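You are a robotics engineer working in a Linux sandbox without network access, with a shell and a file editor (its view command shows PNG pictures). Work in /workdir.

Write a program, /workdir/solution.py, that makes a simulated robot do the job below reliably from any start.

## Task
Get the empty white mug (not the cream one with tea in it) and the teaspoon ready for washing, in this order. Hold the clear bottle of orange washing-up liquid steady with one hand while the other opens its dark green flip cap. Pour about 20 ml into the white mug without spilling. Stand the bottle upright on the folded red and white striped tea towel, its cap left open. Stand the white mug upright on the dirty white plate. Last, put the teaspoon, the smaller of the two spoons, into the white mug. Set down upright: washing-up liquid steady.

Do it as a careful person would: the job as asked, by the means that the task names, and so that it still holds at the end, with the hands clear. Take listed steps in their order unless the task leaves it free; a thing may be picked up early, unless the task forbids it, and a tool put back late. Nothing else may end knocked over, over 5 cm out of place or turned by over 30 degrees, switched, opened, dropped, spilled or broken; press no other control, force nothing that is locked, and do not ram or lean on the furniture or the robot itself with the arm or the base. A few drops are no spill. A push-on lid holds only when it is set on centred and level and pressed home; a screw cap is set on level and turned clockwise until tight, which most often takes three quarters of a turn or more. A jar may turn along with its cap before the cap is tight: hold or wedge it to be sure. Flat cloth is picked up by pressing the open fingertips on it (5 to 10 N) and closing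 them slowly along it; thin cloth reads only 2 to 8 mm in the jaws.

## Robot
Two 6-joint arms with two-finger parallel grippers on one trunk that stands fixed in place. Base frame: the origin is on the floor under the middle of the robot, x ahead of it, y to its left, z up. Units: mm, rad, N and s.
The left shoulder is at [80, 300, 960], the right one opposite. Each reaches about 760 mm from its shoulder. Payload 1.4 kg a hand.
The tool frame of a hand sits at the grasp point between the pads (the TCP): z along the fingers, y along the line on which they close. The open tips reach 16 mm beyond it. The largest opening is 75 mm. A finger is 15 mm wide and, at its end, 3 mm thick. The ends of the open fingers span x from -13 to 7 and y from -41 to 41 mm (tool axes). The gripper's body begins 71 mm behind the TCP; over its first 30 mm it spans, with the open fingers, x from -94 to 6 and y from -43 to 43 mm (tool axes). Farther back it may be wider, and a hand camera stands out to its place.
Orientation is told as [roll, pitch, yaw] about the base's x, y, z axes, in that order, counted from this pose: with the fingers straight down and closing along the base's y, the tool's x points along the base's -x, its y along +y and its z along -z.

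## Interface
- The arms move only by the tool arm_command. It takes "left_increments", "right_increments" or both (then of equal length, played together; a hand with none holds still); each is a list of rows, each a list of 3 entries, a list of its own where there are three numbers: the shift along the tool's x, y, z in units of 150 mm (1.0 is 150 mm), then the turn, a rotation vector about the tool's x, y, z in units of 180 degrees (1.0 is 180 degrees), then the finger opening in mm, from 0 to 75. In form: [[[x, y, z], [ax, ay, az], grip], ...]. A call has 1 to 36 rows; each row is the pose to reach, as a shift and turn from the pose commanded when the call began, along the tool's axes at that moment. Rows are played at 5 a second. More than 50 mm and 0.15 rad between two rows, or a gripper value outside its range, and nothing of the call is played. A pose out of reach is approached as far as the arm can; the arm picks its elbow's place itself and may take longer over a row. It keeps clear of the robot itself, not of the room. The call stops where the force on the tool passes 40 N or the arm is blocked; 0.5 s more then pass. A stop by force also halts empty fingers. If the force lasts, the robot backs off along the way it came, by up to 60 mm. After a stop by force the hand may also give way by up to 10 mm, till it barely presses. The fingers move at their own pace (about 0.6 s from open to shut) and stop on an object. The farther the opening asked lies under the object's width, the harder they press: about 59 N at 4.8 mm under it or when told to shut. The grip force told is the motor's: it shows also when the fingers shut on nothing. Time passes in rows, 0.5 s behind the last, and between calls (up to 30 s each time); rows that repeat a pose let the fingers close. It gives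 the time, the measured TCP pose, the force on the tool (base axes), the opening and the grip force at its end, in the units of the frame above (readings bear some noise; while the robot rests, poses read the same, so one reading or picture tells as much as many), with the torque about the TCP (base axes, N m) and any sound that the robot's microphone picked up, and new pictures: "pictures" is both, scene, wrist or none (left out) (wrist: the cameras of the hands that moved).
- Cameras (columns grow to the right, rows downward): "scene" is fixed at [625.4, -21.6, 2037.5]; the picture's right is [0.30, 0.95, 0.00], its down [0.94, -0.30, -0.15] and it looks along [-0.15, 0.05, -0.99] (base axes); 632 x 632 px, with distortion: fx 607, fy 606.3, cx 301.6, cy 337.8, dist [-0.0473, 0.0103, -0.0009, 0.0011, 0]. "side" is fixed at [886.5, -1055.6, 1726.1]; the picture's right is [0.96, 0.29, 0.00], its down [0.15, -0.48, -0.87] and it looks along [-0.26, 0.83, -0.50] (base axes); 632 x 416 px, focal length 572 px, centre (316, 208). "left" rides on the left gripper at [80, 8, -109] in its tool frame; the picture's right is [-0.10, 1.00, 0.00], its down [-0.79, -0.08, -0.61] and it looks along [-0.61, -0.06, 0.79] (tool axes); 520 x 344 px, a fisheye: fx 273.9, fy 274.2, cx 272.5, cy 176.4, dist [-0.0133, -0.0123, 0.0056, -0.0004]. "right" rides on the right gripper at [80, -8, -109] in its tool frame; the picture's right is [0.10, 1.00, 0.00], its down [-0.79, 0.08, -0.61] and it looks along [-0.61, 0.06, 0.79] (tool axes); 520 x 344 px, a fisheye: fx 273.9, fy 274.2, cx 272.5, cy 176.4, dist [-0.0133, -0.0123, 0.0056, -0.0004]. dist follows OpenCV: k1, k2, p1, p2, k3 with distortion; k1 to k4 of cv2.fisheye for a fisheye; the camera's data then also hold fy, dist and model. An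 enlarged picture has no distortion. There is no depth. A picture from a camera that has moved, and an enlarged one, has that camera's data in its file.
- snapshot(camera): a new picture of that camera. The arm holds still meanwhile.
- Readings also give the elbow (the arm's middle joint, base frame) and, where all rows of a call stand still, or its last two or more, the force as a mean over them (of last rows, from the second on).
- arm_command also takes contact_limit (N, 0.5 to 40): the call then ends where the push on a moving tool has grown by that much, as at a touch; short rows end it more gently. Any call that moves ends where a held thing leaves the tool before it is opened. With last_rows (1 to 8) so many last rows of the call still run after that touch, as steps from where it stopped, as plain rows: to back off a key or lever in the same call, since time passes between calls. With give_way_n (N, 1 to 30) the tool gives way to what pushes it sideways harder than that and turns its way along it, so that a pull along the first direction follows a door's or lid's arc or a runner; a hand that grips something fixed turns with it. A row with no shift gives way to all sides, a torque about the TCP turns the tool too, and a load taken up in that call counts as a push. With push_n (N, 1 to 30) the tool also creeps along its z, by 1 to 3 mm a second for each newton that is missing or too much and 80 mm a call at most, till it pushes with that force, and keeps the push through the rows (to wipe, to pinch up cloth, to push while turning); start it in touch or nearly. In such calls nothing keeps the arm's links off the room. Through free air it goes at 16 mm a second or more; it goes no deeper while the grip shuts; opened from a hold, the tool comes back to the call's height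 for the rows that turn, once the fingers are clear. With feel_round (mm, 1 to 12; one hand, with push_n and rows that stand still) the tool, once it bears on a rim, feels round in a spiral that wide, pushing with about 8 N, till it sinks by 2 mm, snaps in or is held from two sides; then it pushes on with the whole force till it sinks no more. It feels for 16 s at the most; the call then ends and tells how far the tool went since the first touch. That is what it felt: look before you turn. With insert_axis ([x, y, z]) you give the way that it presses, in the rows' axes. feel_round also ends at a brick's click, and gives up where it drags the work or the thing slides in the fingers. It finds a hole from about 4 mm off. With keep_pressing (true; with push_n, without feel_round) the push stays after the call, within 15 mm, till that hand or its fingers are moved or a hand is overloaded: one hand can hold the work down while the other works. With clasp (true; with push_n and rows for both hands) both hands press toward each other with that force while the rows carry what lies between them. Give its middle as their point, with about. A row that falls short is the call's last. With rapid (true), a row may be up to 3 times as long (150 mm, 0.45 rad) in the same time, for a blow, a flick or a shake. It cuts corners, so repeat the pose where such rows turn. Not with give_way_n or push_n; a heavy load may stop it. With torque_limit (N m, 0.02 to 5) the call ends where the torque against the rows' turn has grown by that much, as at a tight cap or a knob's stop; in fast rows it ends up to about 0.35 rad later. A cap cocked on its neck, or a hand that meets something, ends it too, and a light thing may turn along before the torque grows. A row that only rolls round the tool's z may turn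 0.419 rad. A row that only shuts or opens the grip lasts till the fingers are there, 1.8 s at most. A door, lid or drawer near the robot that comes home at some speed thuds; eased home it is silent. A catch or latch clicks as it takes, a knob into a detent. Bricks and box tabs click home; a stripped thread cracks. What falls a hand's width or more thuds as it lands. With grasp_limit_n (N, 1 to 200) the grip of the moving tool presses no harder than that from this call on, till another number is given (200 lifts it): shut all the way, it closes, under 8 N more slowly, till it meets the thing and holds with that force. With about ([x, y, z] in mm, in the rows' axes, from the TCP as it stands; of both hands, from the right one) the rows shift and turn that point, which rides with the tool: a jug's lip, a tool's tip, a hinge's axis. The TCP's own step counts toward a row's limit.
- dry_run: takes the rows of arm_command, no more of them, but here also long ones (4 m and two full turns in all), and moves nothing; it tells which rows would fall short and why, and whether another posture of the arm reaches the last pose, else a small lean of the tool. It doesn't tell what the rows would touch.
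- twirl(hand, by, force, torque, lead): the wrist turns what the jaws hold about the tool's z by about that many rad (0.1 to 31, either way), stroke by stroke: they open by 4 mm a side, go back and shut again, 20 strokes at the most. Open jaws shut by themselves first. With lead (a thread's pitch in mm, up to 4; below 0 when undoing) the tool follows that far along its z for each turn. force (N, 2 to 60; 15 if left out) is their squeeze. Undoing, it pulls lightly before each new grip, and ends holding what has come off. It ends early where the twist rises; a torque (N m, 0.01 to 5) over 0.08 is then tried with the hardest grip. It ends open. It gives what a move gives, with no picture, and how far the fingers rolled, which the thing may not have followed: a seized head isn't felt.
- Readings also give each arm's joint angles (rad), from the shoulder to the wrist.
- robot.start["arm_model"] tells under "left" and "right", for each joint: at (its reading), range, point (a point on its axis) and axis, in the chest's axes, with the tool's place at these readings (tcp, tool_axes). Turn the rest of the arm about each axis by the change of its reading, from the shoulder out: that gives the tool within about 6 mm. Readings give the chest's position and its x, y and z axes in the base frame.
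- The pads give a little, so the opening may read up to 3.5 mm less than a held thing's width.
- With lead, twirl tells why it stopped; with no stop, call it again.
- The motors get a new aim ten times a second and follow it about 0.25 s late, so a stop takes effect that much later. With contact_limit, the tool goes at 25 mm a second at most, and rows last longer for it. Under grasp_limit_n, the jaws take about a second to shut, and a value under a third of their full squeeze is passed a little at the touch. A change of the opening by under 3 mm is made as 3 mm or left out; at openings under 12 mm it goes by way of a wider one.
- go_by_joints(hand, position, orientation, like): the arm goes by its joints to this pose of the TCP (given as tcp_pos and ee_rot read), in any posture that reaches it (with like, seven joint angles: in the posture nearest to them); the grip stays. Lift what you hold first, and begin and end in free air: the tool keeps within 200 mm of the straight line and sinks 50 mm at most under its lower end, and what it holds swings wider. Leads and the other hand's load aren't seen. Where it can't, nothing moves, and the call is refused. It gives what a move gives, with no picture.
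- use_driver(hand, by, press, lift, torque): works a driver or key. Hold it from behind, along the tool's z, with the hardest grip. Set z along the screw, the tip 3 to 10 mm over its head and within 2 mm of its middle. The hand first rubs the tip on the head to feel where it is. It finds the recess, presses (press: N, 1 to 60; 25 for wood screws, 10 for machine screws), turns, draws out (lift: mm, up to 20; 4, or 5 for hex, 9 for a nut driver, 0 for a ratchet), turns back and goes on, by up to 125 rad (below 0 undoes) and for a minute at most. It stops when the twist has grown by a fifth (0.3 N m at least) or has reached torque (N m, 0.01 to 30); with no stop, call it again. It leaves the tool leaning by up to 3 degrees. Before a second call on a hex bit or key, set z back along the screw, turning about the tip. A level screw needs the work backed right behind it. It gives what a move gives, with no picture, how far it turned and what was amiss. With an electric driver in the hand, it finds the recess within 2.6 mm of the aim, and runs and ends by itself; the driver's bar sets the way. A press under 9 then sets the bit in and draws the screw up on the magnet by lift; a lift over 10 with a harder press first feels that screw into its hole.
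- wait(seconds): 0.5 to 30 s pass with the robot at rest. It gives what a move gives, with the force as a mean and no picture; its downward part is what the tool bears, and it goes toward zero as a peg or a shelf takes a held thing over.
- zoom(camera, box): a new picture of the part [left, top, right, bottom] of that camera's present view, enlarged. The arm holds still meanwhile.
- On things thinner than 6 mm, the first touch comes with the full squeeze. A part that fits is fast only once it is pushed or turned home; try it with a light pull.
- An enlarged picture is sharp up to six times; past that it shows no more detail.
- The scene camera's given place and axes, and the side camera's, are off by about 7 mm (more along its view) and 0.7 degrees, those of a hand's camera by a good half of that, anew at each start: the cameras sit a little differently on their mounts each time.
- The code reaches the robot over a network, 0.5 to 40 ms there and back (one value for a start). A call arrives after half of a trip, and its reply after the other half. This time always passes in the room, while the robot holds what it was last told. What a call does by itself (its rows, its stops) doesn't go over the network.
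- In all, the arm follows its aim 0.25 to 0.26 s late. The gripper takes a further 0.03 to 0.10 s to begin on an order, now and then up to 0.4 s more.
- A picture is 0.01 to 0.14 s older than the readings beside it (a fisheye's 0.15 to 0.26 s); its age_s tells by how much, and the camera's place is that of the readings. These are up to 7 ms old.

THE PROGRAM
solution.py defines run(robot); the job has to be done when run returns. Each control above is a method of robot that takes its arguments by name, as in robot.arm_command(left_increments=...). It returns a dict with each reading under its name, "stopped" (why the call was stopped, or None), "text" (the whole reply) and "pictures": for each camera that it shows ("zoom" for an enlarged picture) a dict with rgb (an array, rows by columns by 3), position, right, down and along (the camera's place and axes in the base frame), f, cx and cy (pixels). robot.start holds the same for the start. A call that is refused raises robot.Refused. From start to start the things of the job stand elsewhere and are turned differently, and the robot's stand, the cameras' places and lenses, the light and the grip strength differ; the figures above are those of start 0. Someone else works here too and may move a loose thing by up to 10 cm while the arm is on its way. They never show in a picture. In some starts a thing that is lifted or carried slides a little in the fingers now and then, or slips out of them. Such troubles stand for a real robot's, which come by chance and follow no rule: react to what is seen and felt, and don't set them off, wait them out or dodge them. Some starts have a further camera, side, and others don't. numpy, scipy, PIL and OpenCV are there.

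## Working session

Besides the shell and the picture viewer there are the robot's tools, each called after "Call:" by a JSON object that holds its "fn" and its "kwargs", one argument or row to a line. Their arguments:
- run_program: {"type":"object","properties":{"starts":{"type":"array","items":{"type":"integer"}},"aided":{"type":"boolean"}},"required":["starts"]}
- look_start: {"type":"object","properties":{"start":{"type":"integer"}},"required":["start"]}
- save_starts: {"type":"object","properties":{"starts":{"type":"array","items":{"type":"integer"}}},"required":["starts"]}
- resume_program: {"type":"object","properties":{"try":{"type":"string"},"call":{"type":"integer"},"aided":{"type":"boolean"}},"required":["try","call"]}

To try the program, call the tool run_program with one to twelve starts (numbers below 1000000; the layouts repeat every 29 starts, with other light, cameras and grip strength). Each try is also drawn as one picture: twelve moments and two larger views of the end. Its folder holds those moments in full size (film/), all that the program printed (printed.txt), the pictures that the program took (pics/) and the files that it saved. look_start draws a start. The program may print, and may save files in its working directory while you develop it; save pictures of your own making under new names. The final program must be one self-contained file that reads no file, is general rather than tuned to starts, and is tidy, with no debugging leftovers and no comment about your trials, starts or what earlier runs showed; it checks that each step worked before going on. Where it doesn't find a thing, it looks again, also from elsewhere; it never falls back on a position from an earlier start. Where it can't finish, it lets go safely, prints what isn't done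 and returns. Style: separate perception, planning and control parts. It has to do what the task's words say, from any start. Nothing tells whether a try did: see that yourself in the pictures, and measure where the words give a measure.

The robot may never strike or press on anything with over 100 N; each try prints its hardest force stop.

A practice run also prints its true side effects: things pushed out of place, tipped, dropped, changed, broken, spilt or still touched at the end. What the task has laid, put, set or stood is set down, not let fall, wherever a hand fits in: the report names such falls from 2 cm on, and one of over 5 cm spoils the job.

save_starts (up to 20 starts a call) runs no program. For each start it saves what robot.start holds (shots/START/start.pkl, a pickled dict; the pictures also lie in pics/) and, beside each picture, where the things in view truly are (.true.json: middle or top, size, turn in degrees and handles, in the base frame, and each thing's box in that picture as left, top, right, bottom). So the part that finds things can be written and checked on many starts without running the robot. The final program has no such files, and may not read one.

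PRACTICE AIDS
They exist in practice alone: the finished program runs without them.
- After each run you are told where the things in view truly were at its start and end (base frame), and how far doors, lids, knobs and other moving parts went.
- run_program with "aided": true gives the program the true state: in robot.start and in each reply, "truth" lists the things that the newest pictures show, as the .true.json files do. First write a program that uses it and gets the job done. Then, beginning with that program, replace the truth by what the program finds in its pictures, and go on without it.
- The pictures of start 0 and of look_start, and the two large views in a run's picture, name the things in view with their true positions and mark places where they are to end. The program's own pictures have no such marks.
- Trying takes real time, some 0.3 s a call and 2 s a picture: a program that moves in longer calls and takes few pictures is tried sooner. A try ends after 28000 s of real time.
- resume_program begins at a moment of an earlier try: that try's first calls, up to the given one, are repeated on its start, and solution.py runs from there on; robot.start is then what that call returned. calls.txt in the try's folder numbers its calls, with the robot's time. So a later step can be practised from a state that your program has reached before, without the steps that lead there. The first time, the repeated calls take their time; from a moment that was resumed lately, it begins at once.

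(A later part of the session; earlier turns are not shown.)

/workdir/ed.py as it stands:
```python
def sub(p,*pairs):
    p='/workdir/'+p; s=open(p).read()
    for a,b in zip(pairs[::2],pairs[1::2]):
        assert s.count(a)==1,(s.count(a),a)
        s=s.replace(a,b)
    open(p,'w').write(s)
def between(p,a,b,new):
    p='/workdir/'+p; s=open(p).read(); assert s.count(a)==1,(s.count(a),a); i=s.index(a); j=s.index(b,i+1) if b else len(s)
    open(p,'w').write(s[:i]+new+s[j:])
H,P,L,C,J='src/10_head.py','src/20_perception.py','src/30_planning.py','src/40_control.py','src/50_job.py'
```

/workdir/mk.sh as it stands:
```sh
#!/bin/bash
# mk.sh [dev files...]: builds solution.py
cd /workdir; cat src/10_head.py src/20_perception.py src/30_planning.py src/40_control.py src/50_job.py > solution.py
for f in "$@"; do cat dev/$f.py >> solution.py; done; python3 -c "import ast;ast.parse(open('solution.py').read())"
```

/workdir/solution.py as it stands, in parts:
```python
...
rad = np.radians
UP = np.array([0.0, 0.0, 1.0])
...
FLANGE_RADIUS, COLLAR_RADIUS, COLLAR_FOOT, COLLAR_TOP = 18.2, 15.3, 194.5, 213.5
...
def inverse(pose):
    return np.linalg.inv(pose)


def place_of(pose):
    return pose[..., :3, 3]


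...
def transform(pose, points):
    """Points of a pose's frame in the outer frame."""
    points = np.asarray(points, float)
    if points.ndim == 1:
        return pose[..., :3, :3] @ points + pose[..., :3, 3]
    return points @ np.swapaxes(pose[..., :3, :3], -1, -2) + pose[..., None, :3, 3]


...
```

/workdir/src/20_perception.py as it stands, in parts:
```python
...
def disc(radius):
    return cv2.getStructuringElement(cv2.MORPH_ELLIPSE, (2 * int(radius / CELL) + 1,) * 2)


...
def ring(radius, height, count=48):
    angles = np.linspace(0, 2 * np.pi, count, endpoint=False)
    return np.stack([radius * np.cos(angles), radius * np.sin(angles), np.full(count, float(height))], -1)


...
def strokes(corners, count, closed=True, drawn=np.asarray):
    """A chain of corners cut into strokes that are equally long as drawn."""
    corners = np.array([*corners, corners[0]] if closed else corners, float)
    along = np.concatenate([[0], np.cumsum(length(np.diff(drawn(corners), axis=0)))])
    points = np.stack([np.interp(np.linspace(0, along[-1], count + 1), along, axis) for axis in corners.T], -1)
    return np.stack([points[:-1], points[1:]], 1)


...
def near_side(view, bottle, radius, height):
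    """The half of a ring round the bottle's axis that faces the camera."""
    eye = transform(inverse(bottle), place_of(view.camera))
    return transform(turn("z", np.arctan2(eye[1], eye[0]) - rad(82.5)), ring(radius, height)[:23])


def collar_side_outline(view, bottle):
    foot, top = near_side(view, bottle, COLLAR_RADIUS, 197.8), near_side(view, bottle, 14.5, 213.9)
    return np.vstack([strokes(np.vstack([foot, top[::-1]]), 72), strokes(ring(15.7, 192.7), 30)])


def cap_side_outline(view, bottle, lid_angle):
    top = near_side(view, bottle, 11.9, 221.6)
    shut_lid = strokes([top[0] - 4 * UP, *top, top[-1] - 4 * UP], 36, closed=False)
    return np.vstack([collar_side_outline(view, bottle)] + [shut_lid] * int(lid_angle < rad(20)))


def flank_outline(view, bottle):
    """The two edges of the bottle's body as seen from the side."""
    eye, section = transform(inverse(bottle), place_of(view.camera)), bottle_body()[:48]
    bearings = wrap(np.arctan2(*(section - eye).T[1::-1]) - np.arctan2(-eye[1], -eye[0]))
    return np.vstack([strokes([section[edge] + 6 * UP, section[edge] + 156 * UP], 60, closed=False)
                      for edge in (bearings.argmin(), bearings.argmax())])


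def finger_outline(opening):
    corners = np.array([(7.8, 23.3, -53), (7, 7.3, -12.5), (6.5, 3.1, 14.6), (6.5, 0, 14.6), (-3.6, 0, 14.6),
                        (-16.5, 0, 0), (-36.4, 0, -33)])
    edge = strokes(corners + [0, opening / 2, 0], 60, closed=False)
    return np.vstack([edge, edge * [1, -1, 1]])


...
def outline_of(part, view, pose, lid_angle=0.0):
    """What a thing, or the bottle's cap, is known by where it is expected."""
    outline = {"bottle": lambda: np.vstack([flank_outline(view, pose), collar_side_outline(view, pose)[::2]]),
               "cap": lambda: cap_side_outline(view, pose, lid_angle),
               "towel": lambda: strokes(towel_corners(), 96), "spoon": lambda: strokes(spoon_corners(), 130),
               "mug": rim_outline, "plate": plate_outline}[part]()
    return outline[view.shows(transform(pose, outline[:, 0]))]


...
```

View /workdir/view/a.png

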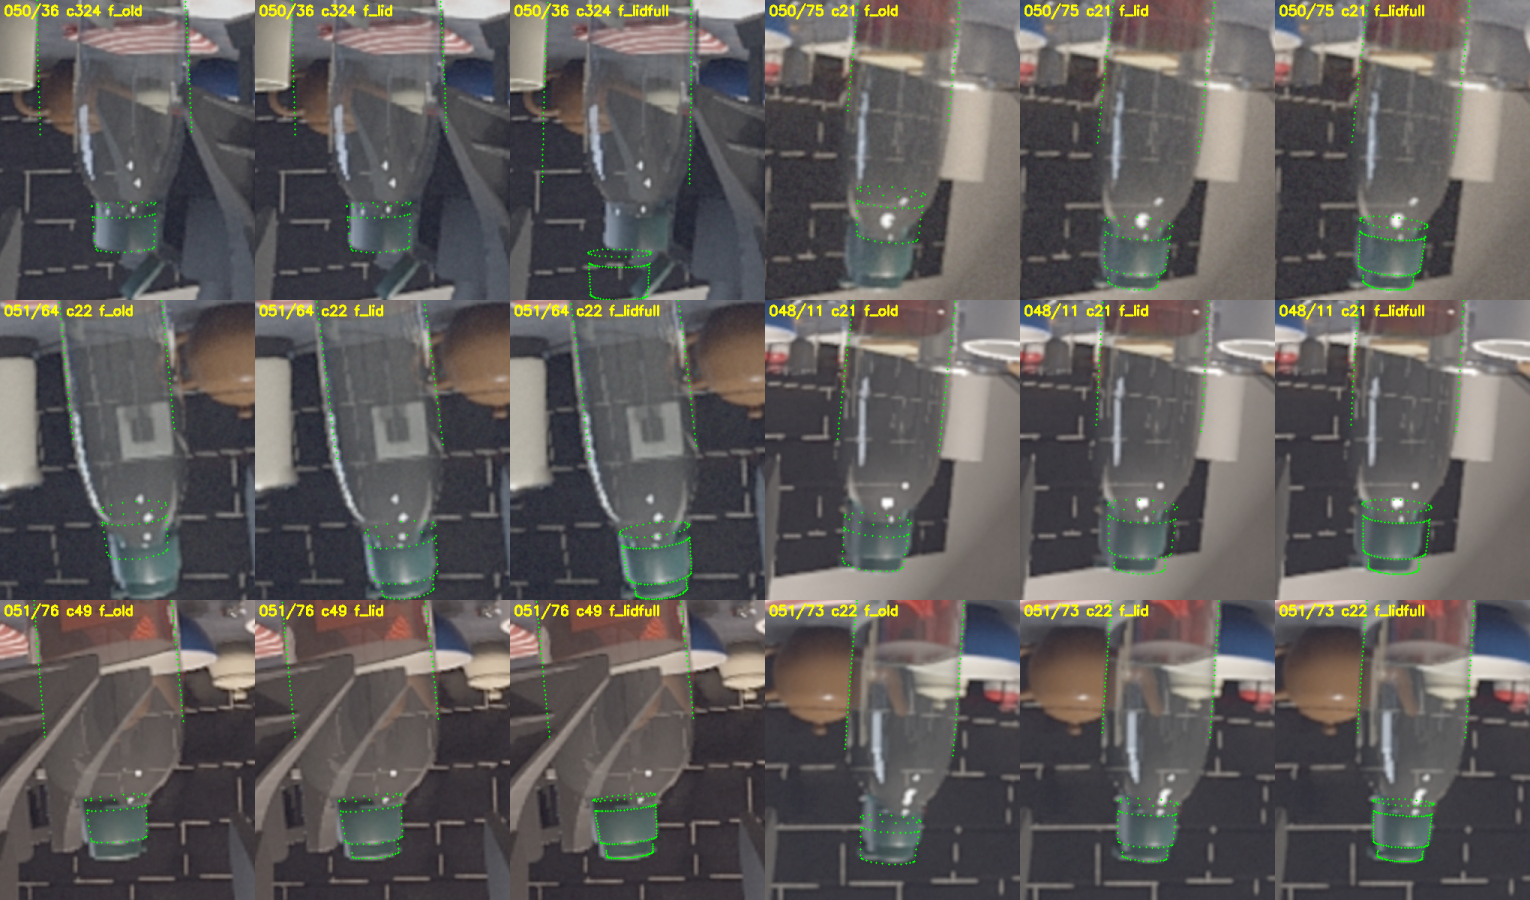

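```bash
cd /workdir && export PYTHONPATH=$PYTHONPATH:.:dev && cp solution.py /tmp/solution_051.py && python - <<'E'
from ed import *
between(P,'def collar_side_outline','def flank_outline','''def collar_side_outline(view, bottle):
    foot, top = near_side(view, bottle, COLLAR_RADIUS, 197.8), near_side(view, bottle, 14.5, 213.9)
    return strokes(np.vstack([foot, top[::-1]]), 72)


def cap_side_outline(view, bottle, lid_angle):
    top = near_side(view, bottle, 11.9, 221.6)
    shut_lid = strokes([top[0] - 4 * UP, *top, top[-1] - 4 * UP], 36, closed=False)
    return np.vstack([collar_side_outline(view, bottle)] + [shut_lid] * int(lid_angle < rad(20)))


''')
sub(P,'def finger_outline(opening):','''def bottle_side_outline(view, bottle, lid_angle):
    """From well below, the lid is hidden and the neck shows through the body as a dark disc."""
    if transform(inverse(bottle), place_of(view.camera))[2] > 100:
        return np.vstack([flank_outline(view, bottle), cap_side_outline(view, bottle, lid_angle)])
    return np.vstack([flank_outline(view, bottle), collar_side_outline(view, bottle)[::2], strokes(ring(17, 189.5), 60)])


def finger_outline(opening):''',
'''lambda: np.vstack([flank_outline(view, pose), collar_side_outline(view, pose)[::2]]),
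               "cap": lambda: cap_side_outline(view, pose, lid_angle),''','''lambda: bottle_side_outline(view, pose, lid_angle),
               "cap": lambda: np.vstack([cap_side_outline(view, pose, lid_angle), strokes(ring(15.7, 192.7), 30)]),''')
E
grep -n "def collar_side_outline" -A32 src/20_perception.py; awk 'length>120{print FILENAME": "FNR": "length}' src/*.py; cat src/30_planning.py
```

```text
221:def collar_side_outline(view, bottle):
222-    foot, top = near_side(view, bottle, COLLAR_RADIUS, 197.8), near_side(view, bottle, 14.5, 213.9)
223-    return strokes(np.vstack([foot, top[::-1]]), 72)
224-
225-
226-def cap_side_outline(view, bottle, lid_angle):
227-    top = near_side(view, bottle, 11.9, 221.6)
228-    shut_lid = strokes([top[0] - 4 * UP, *top, top[-1] - 4 * UP], 36, closed=False)
229-    return np.vstack([collar_side_outline(view, bottle)] + [shut_lid] * int(lid_angle < rad(20)))
230-
231-
232-def flank_outline(view, bottle):
233-    """The two edges of the bottle's body as seen from the side."""
234-    eye, section = transform(inverse(bottle), place_of(view.camera)), bottle_body()[:48]
235-    bearings = wrap(np.arctan2(*(section - eye).T[1::-1]) - np.arctan2(-eye[1], -eye[0]))
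236-    return np.vstack([strokes([section[edge] + 6 * UP, section[edge] + 156 * UP], 60, closed=False)
237-                      for edge in (bearings.argmin(), bearings.argmax())])
238-
239-
240-def bottle_side_outline(view, bottle, lid_angle):
241-    """From well below, the lid is hidden and the neck shows through the body as a dark disc."""
242-    if transform(inverse(bottle), place_of(view.camera))[2] > 100:
243-        return np.vstack([flank_outline(view, bottle), cap_side_outline(view, bottle, lid_angle)])
244-    return np.vstack([flank_outline(view, bottle), collar_side_outline(view, bottle)[::2], strokes(ring(17, 189.5), 60)])
245-
246-
247-def finger_outline(opening):
248-    corners = np.array([(7.8, 23.3, -53), (7, 7.3, -12.5), (6.5, 3.1, 14.6), (6.5, 0, 14.6), (-3.6, 0, 14.6),
249-                        (-16.5, 0, 0), (-36.4, 0, -33)])
250-    edge = strokes(corners + [0, opening / 2, 0], 60, closed=False)
251-    return np.vstack([edge, edge * [1, -1, 1]])
252-
253-
src/20_perception.py: 244: 121
# ======================================================================================
# Planning: which hand takes a thing how, where it goes, and by which way
# ======================================================================================

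CLUTTER_HEIGHT, LIFT = 105.0, 32.0
LEAST_ROOM, AMPLE_ROOM = 7.0, 30.0
OPENING = {"bottle": 75.0, "mug": 32.0, "spoon": 27.0}
TIGHT_OPENING = {"bottle": 62.0, "mug": 22.0, "spoon": 17.0}
LID_OPENING, LID_LIFT = 60.0, rad(40)
LID_MOVES = ("poised", "pinch", "lifted", "behind", "swept", "withdrawn")
TIP_CORNER = shift(7.0, 0.0, 16.0)
# The height that a hand aims at to look at a thing, and its pitch then.
VIEWS = {"bottle": (135, rad(25)), "mug": (MUG_HEIGHT, rad(58)), "plate": (PLATE_RIM, rad(62)), "spoon": (5, rad(65))}

# Things as obstacles: upright prisms round a line, as (from, to, hollow radius, thickness, bottom, top).
PRISMS = {
    "bottle": [((-19, 0), (19, 0), 0, 23, 0, 182), ((0, 0), (0, 0), 0, 18, 182, 223)],
    "open lid": [((0, 14), (0, 30), 0, 13, 210, 236)],
    "mug": [((0, 0), (0, 0), 37.7, 2, 0, MUG_HEIGHT), ((40, 0), (70, 0), 0, 8, 0, 87)],
    "plate": [((0, 0), (0, 0), 85, 15, 0, PLATE_RIM), ((0, 0), (0, 0), 0, 75, 0, PLATE_WELL)],
    "towel": [((0, 0), (0, 0), 0, 90, 0, TOWEL_HEIGHT)] + [((-68, y), (68, -y), 0, 17, 0, TOWEL_HEIGHT)
                                                          for y in (-68, 68)],
    "spoon": [((-62, 0), (58, 0), 0, 12, 0, 14)],
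}

# Whatever moves is a set of balls (x, y, z, radius).
BALLS = {
    "bottle": np.array([(x, 0, z, 23) for x in (-19, 19) for z in (20, 55, 90, 125, 160)]
                       + [(0, 0, 200, 18), (0, 27, 222, 14)]),
    "mug": np.array([(*point, 15) for z in (14, 48, 81) for point in ring(25, z, 6)]
                    + [(60, 0, 35, 18), (60, 0, 68, 18)]),
    "spoon": np.array([(-66, 0, 3, 4), (-40, 0, 5, 4), (-15, 0, 9, 4), (10, 0, 12, 4), (44, 0, 12, 13),
                       (64, 0, 10, 6)]),
}
FINGER = np.array([(x, radius, z, radius) for z, radius, xs in
                   ((14, 2, (5, -3)), (0, 3, (4, -14)), (-20, 5.5, (1.5, -15, -30)), (-38, 8, (-1, -25, -48)),
                    (-57, 11, (-4, -30, -56, -83))) for x in xs])
HAND = np.array([(x, y, -81, 10) for x in (-4, -30, -57, -84) for y in (-33, 0, 33)]
                + [(-44, 0, -118, 31), (-44, 0, -166, 42), (-80, 0, -101, 19),
                   (30, 0, -112, 8), (55, 0, -117, 8), (88, 8, -121, 17), (88, -8, -121, 17)])
LINKS = {1: np.array([(0, 0, z, 44) for z in (150, 205, 264)]),
         2: np.array([(0, 0, z, 42) for z in (55, 110, 160, 205)]),
         3: np.array([(0, 0, 0, 48)]),
         4: np.array([(-40, 0, 0, 38)])}
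MAST = np.array([(-30, 0, z, 45) for z in range(950, 1600, 50)], float)


def placed(pose, balls):
    centres = transform(pose, balls[:, :3])
    return np.concatenate([centres, np.broadcast_to(balls[:, 3:], centres.shape[:-1] + (1,))], -1)


def arm_balls(model, joints, opening, load=None):
    """The arm, fingers first, with a load of (name, grasp)."""
    frames = model.frames(joints)
    finger = FINGER + [0, opening / 2, 0, 0]
    parts = [placed(frames[-1], np.vstack([finger, finger * [1, -1, 1, 1], HAND]))]
    parts += [placed(frames[index], balls) for index, balls in LINKS.items()]
    if load is not None:
        parts.append(placed(frames[-1] @ inverse(load[1]), BALLS[load[0]]))
    return np.concatenate(parts, -2)


def prism_distance(sideways, height, bottom, top):
    upward = np.maximum(height - top, bottom - height)
    return np.hypot(np.maximum(sideways, 0), np.maximum(upward, 0)) + np.minimum(np.maximum(sideways, upward), 0)


def ball_distance(balls, others):
    """The least gap between two sets of balls."""
    a, b = balls[..., :3], others[..., :3]
    squares = (a * a).sum(-1)[..., None] + (b * b).sum(-1)[..., None, :] - 2 * a @ np.swapaxes(b, -1, -2)
    return (np.sqrt(abs(squares)) - balls[..., 3:] - others[..., None, :, 3]).min((-1, -2))


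def grasps_of(name):
    """The ways to hold a thing, as tool poses in its frame, and what each costs."""
    if name == "bottle":
        ways = [(turn("z", end) @ shift(-4, 0, height) @ pointing(skew, rad(pitch)),
                 (height - 134) / 80 + pitch / 30 + 2 * abs(skew))
                for end, (height, pitch), skew in
                product((0, np.pi), ((134, 0), (144, 0), (144, 6)), rad([0, -10, 10]))]
        ways += [(turn("z", yaw) @ shift(13 - pitch / 6, 0, COLLAR_FOOT + 5.5) @ pointing(0, rad(pitch))
                  @ inverse(TIP_CORNER), 0.6 + pitch / 100)
                 for yaw, pitch in product(rad(np.arange(0, 360, 15)), (0, 20, 40))]
    elif name == "mug":
        ways = [(turn("z", angle) @ shift(MUG_BORE + 1, side * (62 - pitch) / 3, MUG_HEIGHT - 12 - pitch / 4)
                 @ pointing(side * np.pi / 2, rad(pitch)) @ inverse(TIP_CORNER), (60 - pitch) / 50)
                for angle, side, pitch in product(rad(np.arange(60, 301, 20)), (-1, 1), (30, 40, 50, 60))]
    else:
        pitches = (45, 55, 64, 72, 80, 88)
        by_handle = [(along, 0, pitch, abs(pitch - 82) / 40 + 0.8 * (along < -40))
                     for along, pitch in product((-56, -36, -26), pitches)]
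        by_neck = [(4, lean, pitch, abs(pitch - 80) / 100 + (lean / 20) ** 2)
                   for lean, pitch in product((0, -9, 9, -17, 17, -25, 25), pitches)]
        ways = [(shift(along, -lean / 8) @ turn("x", rad(lean)) @ pointing(yaw, rad(pitch)) @ inverse(TIP_CORNER), cost)
                for (along, lean, pitch, cost), yaw in product(by_handle + by_neck, (0, np.pi))]
    return np.array([way[0] for way in ways]), np.array([way[1] for way in ways])


def by_collar(grasp):
    return place_of(grasp)[..., 2] > COLLAR_FOOT


def poised(name, hand):
    """Where the hand waits before it closes in on a thing, and where it withdraws to."""
    back, up = {"bottle": (48, 0), "mug": (0, 48), "spoon": (0, 35), "spoon in mug": (40, 25)}[name]
    return shift(z=up) @ hand @ shift(z=-back)


def lid_moves(bottle, yaw):
    """The hand poses of LID_MOVES, from the yaw given in the bottle's frame: the lid is pinched and
    lifted, and then swept over with one finger."""
    aim = pointing(yaw, rad(6))
    reach = 9 + 5 * np.maximum(-np.sin(yaw), 0)
    pinch = shift(reach * np.cos(yaw), reach * np.sin(yaw) - 1.6, COLLAR_TOP + 2.5) @ aim @ inverse(TIP_CORNER)
    finger = shift(-7, np.sign(np.cos(yaw)) * LID_OPENING / 2, -5)
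    behind, swept = (shift(0, y, COLLAR_TOP + 14) @ aim @ finger for y in (-22, 40 - 12 * abs(np.sin(yaw))))
    moves = [pinch @ shift(z=-42), pinch, hinged(LID_LIFT) @ pinch, behind, swept,
             shift(z=22) @ swept @ shift(z=-35)]
    return bottle[..., None, :, :] @ np.stack(moves, -3)


def pouring(spot, tilt):
    """The bottle's poses at these tilts, beside a mug at spot; it tips toward the spot's -y."""
    marks = rad([0, 20, 45, 60, 72, 85, 110])
    aside = np.interp(tilt, marks, [135, 95, 48, 26, 20, 20, 21])
    height = np.interp(tilt, marks, [COLLAR_TOP + LIFT + 5, 242, 200, 162, 134, 124, 121])
    return spot[..., None, :, :] @ shift(0, aside, height) @ turn("x", tilt) @ shift(z=-COLLAR_TOP)


def spoon_in_mug(mug, toward, lean, spin, height):
    """The spoon's poses over the mug and in it, its tip that high over the floor and leaning toward a yaw."""
    hanging = turn("y", np.pi / 2 - lean) @ turn("x", spin) @ shift(-SPOON_LENGTH / 2, 0, -10)
    tips = np.stack([shift(0 * lean, 0, MUG_HEIGHT + 22), shift(36 * np.tan(lean), 0, MUG_FLOOR + height)], -3)
    return (shift(*place_of(mug)) @ turn("z", toward))[..., None, :, :] @ tips @ hanging[..., None, :, :]


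@dataclass
class Choice:
    """A way to do something and its merit; -inf where there is none."""
    merit: float = -np.inf
    plan: object = None

    def __bool__(self):
        return bool(self.merit > -np.inf)


def best_of(merits, plans):
    if not len(merits):
        return Choice()
    best = int(np.argmax(merits))
    return Choice(merits[best], plans[best])


class Planner:
    """unrest shakes up the choice of grasps, so that one that has failed is not tried over and over."""

    def __init__(self, scene, arms):
        self.scene, self.arms, self.unrest = scene, arms, 0.0
        self.random = np.random.default_rng(0)

    def other(self, arm):
        return next(other for other in self.arms if other is not arm)

    # --- Room and reach

    def room(self, balls, without=None, floor=0.0):
        """The least gap between balls and the scene without one thing. floor is added to their gaps to the worktop."""
        height = balls[..., 2] - WORKTOP
        gaps = [height + floor, prism_distance(look_up(self.scene.clutter, cells(balls)), height, -500, CLUTTER_HEIGHT)]
        for name, pose in self.scene.poses.items():
            if name == without:
                continue
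            local = transform(inverse(pose), balls[..., :3])
            parts = PRISMS[name] + (PRISMS["open lid"] if name == "bottle" and self.scene.lid_angle > 0 else [])
            for start, end, hollow, thickness, bottom, top in parts:
                line, point = np.subtract(end, start), local[..., :2] - start
                nearest = (point @ line / (line @ line + 1e-9)).clip(0, 1)[..., None] * line
                sideways = abs(length(point - nearest) - hollow) - thickness
                gaps.append(prism_distance(sideways, local[..., 2], bottom or -500, top))
        return (np.min(gaps, 0) - balls[..., 3]).min(-1)

    def rate(self, arm, poses, opening, name, load=None, beside=None, least_slack=0.04, touching=False, tight=False):
        """The merit of each run of hand poses [n, k, 4, 4] at a thing, by its room and its slack to the joints'
        limits. The fingers may be touching the worktop, and where it is tight they may graze other things."""
        joints, slack = arm.model.solve(poses)
        merits, slack = np.full(len(poses), -np.inf), slack.min(-1) - least_slack
        for batch in np.array_split(np.flatnonzero(slack > 0), 1 + (slack > 0).sum() // 200):
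            if not len(batch):
                continue
            balls = arm_balls(arm.model, joints[batch], opening, load)
            fingers = np.arange(balls.shape[-2]) < 2 * len(FINGER)
            balls[..., 3] -= tight * (4 + 6 * fingers)
            room = self.room(balls, name, touching * AMPLE_ROOM * fingers)
            if beside is not None:
                room = np.minimum(room, ball_distance(balls, beside[batch, None]))
            room = room.min(-1)
            merit = np.sqrt(room.clip(0, AMPLE_ROOM) / AMPLE_ROOM) * 2 + np.sqrt(slack[batch].clip(0, 0.3) / 0.3)
            merits[batch] = np.where(room > LEAST_ROOM, merit, -np.inf)
        return merits

    def rate_hold(self, arm, name, hands, tight=False, **options):
        """The merit of taking or leaving a standing thing with these hand poses."""
        poses = np.stack([hands, poised(name, hands), shift(z=LIFT) @ hands], 1)
        opening = (TIGHT_OPENING if tight else OPENING)[name]
        return self.rate(arm, poses, opening, name, touching=name == "spoon", tight=tight, **options)

    def finger_opening(self, arm, name, grasp):
        """How far the fingers open to take a thing."""
        roomy = self.rate_hold(arm, name, self.scene.poses[name] @ grasp[None])[0] > -np.inf
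        return (OPENING if roomy else TIGHT_OPENING)[name]

    def free_spots(self, name, count, arms):
        """Poses within these arms' range in which a thing can stand on bare worktop that has been seen."""
        random = np.random.default_rng(0)
        places = GRID[::3, ::3][self.scene.bare[::3, ::3] > 15]
        places = places[np.all([length(places - arm.model.origin[:2]) < 730 for arm in arms], 0)]
        if not len(places):
            return np.zeros((0, 4, 4))
        spots = standing(*random.choice(places, count).T, random.uniform(-np.pi, np.pi, count))
        footprint = placed(spots, BALLS[name] * [1, 1, 0, 1])
        on_top = (look_up(self.scene.bare, cells(footprint)) - footprint[..., 3]).min(-1)
        return spots[(on_top > 18) & (self.room(footprint, name, floor=500) > 20)]

    def travel(self, name, spots):
        """The cost of moving a thing to each spot."""
        here = self.scene.poses[name]
        return length(place_of(spots) - place_of(here)) / 600 + abs(wrap(yaw_of(spots) - yaw_of(here))) / 8

    # --- Tasks: each tells how well an arm can do it with a given grasp

    def opening(self, arm, grasp):
        """Where the bottle is to stand while the other hand opens it, and that hand's yaw in the bottle's frame."""
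        if by_collar(grasp):
            return Choice()
        stations = np.concatenate([self.scene.poses["bottle"][None], self.free_spots("bottle", 5000, self.arms)])
        holding = self.rate_hold(arm, "bottle", stations @ grasp) - self.travel("bottle", stations)
        holding[0] += 0.3
        stations, holding = stations[holding > -np.inf], holding[holding > -np.inf]
        skews = rad(np.arange(-40, 41, 10))
        station, skew = (index.ravel() for index in np.indices((len(stations), len(skews))))
        yaws = (np.pi if grasp[0, 2] > 0 else 0) + skews[skew]
        holder = arm_balls(arm.model, arm.model.solve(stations @ grasp)[0], BOTTLE_THICKNESS)
        merits = self.rate(self.other(arm), lid_moves(stations[station], yaws), LID_OPENING, "bottle",
                           beside=holder[station])
        merits = (merits + holding[station]) / 2 - skews[skew] ** 2
        return best_of(merits, list(zip(stations[station], yaws)))

    def pour(self, arm, grasp):
        """How the frame of pouring() is to be turned about the mug."""
        if by_collar(grasp):
            return Choice()
        spots = self.scene.poses["mug"] @ turn("z", rad(np.arange(0, 360, 6)))
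        hands = pouring(spots, rad([0, 20, 45, 60, 72, 85, 106])) @ grasp
        merits = self.rate(arm, hands, BOTTLE_THICKNESS, "bottle", load=("bottle", grasp))
        return best_of(merits - self.travel("bottle", hands[:, 0] @ inverse(grasp)) / 2, spots)

    def standing_on(self, name, support):
        return lambda arm, grasp: self.stand(arm, grasp, name, support)

    def stand(self, arm, grasp, name, support):
        """Where the bottle is to stand on the towel, or the mug on the plate."""
        centre = self.scene.poses[support]
        shorts = np.arange(0, 55, 3) if support == "towel" else np.array([0, 8])
        short, yaw = (grid.ravel() for grid in np.meshgrid(shorts, rad(np.arange(0, 360, 4))))
        inward = arm.model.origin[:2] - place_of(centre)[:2]
        spots = standing(*(place_of(centre)[:2] + short[:, None] * inward / length(inward)).T, yaw,
                         WORKTOP + SUPPORT_HEIGHT[support])
        merits = self.rate_hold(arm, name, spots @ grasp, least_slack=0.0 if support == "towel" else 0.04)
        return best_of(merits - short / 40 - (short / 28) ** 4 - self.travel(name, spots) / 2, spots)

    def insert(self, arm, grasp):
        """How the spoon goes into the mug: the arguments of spoon_in_mug()."""
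        leanings = [(0, 0)] + list(product(rad(np.arange(0, 360, 45)), rad([10, 20])))
        ways = np.array([(*leaning, spin, height) for leaning, spin, height in
                         product(leanings, rad(np.arange(0, 360, 15)), (1.0, 12.0))])
        over, inside = np.moveaxis(spoon_in_mug(self.scene.poses["mug"], *ways.T) @ grasp, 1, 0)
        poses = np.stack([over, inside, poised("spoon in mug", inside)], 1)
        return best_of(self.rate(arm, poses, OPENING["spoon"], "spoon") - 3 * ways[:, 1] ** 2 - ways[:, 3] / 30, ways)

    # --- Choosing hand and grasp

    def next_hold(self, name, task, then=None):
        """How to take a thing for a task, and if possible for the task then as well: (arm, grasp, None), or
        (arm, grasp, spot) where it is first to be put down at spot and taken anew."""
        def worth(arm, grasp):
            merit = task(arm, grasp).merit
            return merit - 1.5 * (then is not None and merit > -np.inf and then(arm, grasp).merit < 0.3)

        def ranked(holds):
            return sorted((hold for hold in holds if hold[2] > -np.inf), key=lambda hold: -hold[2])

        def new_holds(tight):
            hands = self.scene.poses[name] @ grasps
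            return ranked((arm, grasp, merit) for arm in self.arms
                          for grasp, merit in zip(grasps, self.rate_hold(arm, name, hands, tight) - costs))

        grasps, costs = grasps_of(name)
        usable = ~by_collar(grasps) | (self.scene.lid_angle == 0)
        grasps, costs = grasps[usable], costs[usable] + self.random.uniform(0, self.unrest, usable.sum())
        takes = [(arm, arm.grasp, 0.0) for arm in self.arms if arm.held == name] or new_holds(False) or new_holds(True)
        if not takes:
            raise Trouble(f"no hand can take the {name} where it is")
        worths = [worth(arm, grasp) for arm, grasp, _ in takes]
        best = np.argmax(np.add(worths, [merit for _, _, merit in takes]))
        if worths[best] < 1.0:
            uses = ranked((arm, grasp, worth(arm, grasp) - cost) for arm in self.arms
                          for grasp, cost in zip(grasps, costs))
            uses = [use for use in uses if use[2] > worths[best] + 0.6]
            relay = self.relay(name, takes[:30], uses[:16], 1500) or self.relay(name, takes, uses[:60], 6000)
            if relay:
                return relay.plan
        if worths[best] == -np.inf:
            raise Trouble(f"no hold on the {name} would serve")
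        return *takes[best][:2], None

    def relay(self, name, takes, uses, count):
        """The best spot to put a thing with one of the holds takes, so that one of the holds uses can be had."""
        best = Choice()
        for pair in product(self.arms, repeat=2):
            spots = self.free_spots(name, count, pair)
            first, second = ([hold for hold in holds if hold[0] is arm] for holds, arm in zip((takes, uses), pair))
            if first and second and len(spots):
                leaving, retaking = (np.array([self.rate_hold(arm, name, spots @ grasp, least_slack=0.08) + merit
                                               for arm, grasp, merit in holds]) for holds in (first, second))
                choice = best_of(leaving.max(0) + retaking.max(0) - self.travel(name, spots),
                                 [(*first[take][:2], spot) for take, spot in zip(leaving.argmax(0), spots)])
                best = max(best, choice, key=lambda entry: entry.merit)
        return best

    def rest(self, arm):
        """Where the held thing can be put down."""
        spots = self.free_spots(arm.held, 6000, [arm])
        choice = best_of(self.rate_hold(arm, arm.held, spots @ arm.grasp) - 2 * self.travel(arm.held, spots), spots)
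        if not choice:
            raise Trouble(f"there is no place to put the {arm.held} down")
        return choice.plan

    @staticmethod
    def retreat(arm):
        """Where an empty hand goes to come away from what it was at: up if it points down, else back."""
        steps = [(50, 0), (35, 0), (35, 25), (15, 45)] if arm.pose[2, 2] < -0.35 else [(12, 50), (0, 45), (25, 25)]
        poses = [shift(z=up) @ arm.pose @ shift(z=-back) for up, back in steps]
        return next((pose for pose in poses if arm.model.solve(straight(arm.pose, pose))[1].min() > -0.08), arm.pose)

    def viewpoint(self, arm, name, then):
        """Joint angles from which the hand's camera sees a thing from a safe distance, near the hand pose then."""
        height, best_pitch = VIEWS[name]
        yaw, pitch, distance = np.array(list(product(rad(np.arange(-180, 180, 10)), rad(np.arange(-20, 21, 10)),
                                                     (110, 150, 200, 260, 330)))).T
        hands = shift(*transform(self.scene.poses[name], height * UP)) @ pointing(yaw, best_pitch + pitch)
        joints, slack = arm.model.solve(hands @ shift(z=-distance))
        joints, costs = joints[slack > 0.05], (4 * abs(pitch) + distance / 150)[slack > 0.05]
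        if not len(joints):
            return Choice()
        costs += length(joints - arm.model.solve(then)[0]) - self.clearance(arm, joints).clip(max=55) / 10
        return best_of(-costs, joints)

    # --- Ways

    def clearance(self, arm, joints):
        """The gap between the arm, with what it holds, and everything else."""
        other = self.other(arm)
        balls = arm_balls(arm.model, joints, arm.gap, (arm.held, arm.grasp) if arm.held else None)
        robot = np.vstack([arm_balls(other.model, other.joints, other.gap), MAST])
        return np.minimum(self.room(balls, arm.held), ball_distance(balls, robot))

    def free_way(self, arm, goal):
        """A joint path through free air."""
        start = arm.joints
        between = start + self.random.uniform(0, 1, (120, 1)) * (goal - start)
        raised = arm.model.solve(shift(*self.random.uniform((-120, -60, 20), (20, 60, 200), (120, 3)).T)
                                 @ arm.model.pose(between))[0]
        vias = np.vstack([raised, between + self.random.normal(0, 0.35, (120, 6)), [PARKED]])
        vias = vias[((vias > arm.model.LIMITS[0] + 0.1) & (vias < arm.model.LIMITS[1] - 0.1)).all(-1)]
        return self._way(arm, start, goal, vias, (500, 450, 350, 220, 170, 110), 45,
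                         lambda joints: (joints, np.ones(len(joints))))

    def carrying_way(self, arm, start, goal):
        """A joint path that takes the held thing, upright and low, from one raised pose to another."""
        ahead = np.arctan2(arm.grasp[1, 2], arm.grasp[0, 2])
        start, goal = (np.array([*place_of(pose), wrap(yaw_of(pose) + ahead)]) for pose in (start, goal))
        vias = start + self.random.uniform(0, 1, (300, 1)) * (goal - start)
        vias += self.random.normal(0, 1, (300, 4)) * (90, 90, 0, 0.5)
        vias[:, 2] += self.random.choice([0, 0, 15, 25], 300)
        vias = np.vstack([[end + [0, 0, rise, 0] for end in (start, goal) for rise in (25, 95, 130)], vias])

        def solve(states):
            return arm.model.solve(standing(*states[:, :2].T, states[:, 3] - ahead, states[:, 2]) @ arm.grasp)
        return self._way(arm, start, goal, vias, (1, 1, 3, 150), 24, solve)

    def _way(self, arm, start, goal, vias, weights, wanted, solve):
        """The shortest chain of straight legs that keeps the wanted gap, or less where the ends have less."""
        def gaps(states):
            joints, slack = solve(states)
            return np.where(slack > -0.03, self.clearance(arm, joints), -np.inf)

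        def leg(a, b):
            return np.linspace(a, b, 2 + int(length((b - a) * weights) / 12))

        ends, via_gaps = gaps(np.array([start, goal])), gaps(vias)
        for gap, growth, count in ((wanted, 0.25, 50), (wanted * 0.6, 0.08, 80), (LEAST_ROOM, 0.0, 200)):
            def blocked(states):
                near_ends = (ends - 3 + growth * length((states[:, None] - [start, goal]) * weights)).min(-1)
                return gaps(states) < np.minimum(gap, near_ends)

            nodes = np.vstack([start, goal, vias[via_gaps > gap][:count]])
            costs, clear = length((nodes[:, None] - nodes) * weights) + 30, set()
            while True:
                before = dijkstra(costs, indices=1, return_predecessors=True)[1]
                chain = [0]
                while before[chain[-1]] >= 0:
                    chain.append(before[chain[-1]])
                legs = list(zip(chain, chain[1:]))
                if not legs:
                    break
                if clear.issuperset(legs):
                    return solve(np.vstack([leg(nodes[a], nodes[b]) for a, b in legs]))[0]
                for a, b in set(legs) - clear:
                    if blocked(leg(nodes[a], nodes[b])).any():
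                        costs[a, b] = costs[b, a] = 0
                    else:
                        clear.add((a, b))
        raise Trouble(f"the {arm.side} arm finds no clear way")
```

```bash
cd /workdir && export PYTHONPATH=$PYTHONPATH:.:dev && python - <<'E'
from ed import *
between(P,'def bottle_side_outline','def finger_outline','''def bottle_side_outline(view, bottle, lid_angle):
    """From well below, the lid is hidden and the neck shows through the body as a dark disc."""
    if transform(inverse(bottle), place_of(view.camera))[2] > 100:
        head = [cap_side_outline(view, bottle, lid_angle)]
    else:
        head = [collar_side_outline(view, bottle)[::2], strokes(ring(17, 189.5), 60)]
    return np.vstack([flank_outline(view, bottle), *head])


''')
E
./mk.sh harness && python -c "import ast;ast.parse(open('solution.py').read())" && awk 'length>120{print FILENAME": "FNR": "length}' src/*.py
```

```text
(no output)
```

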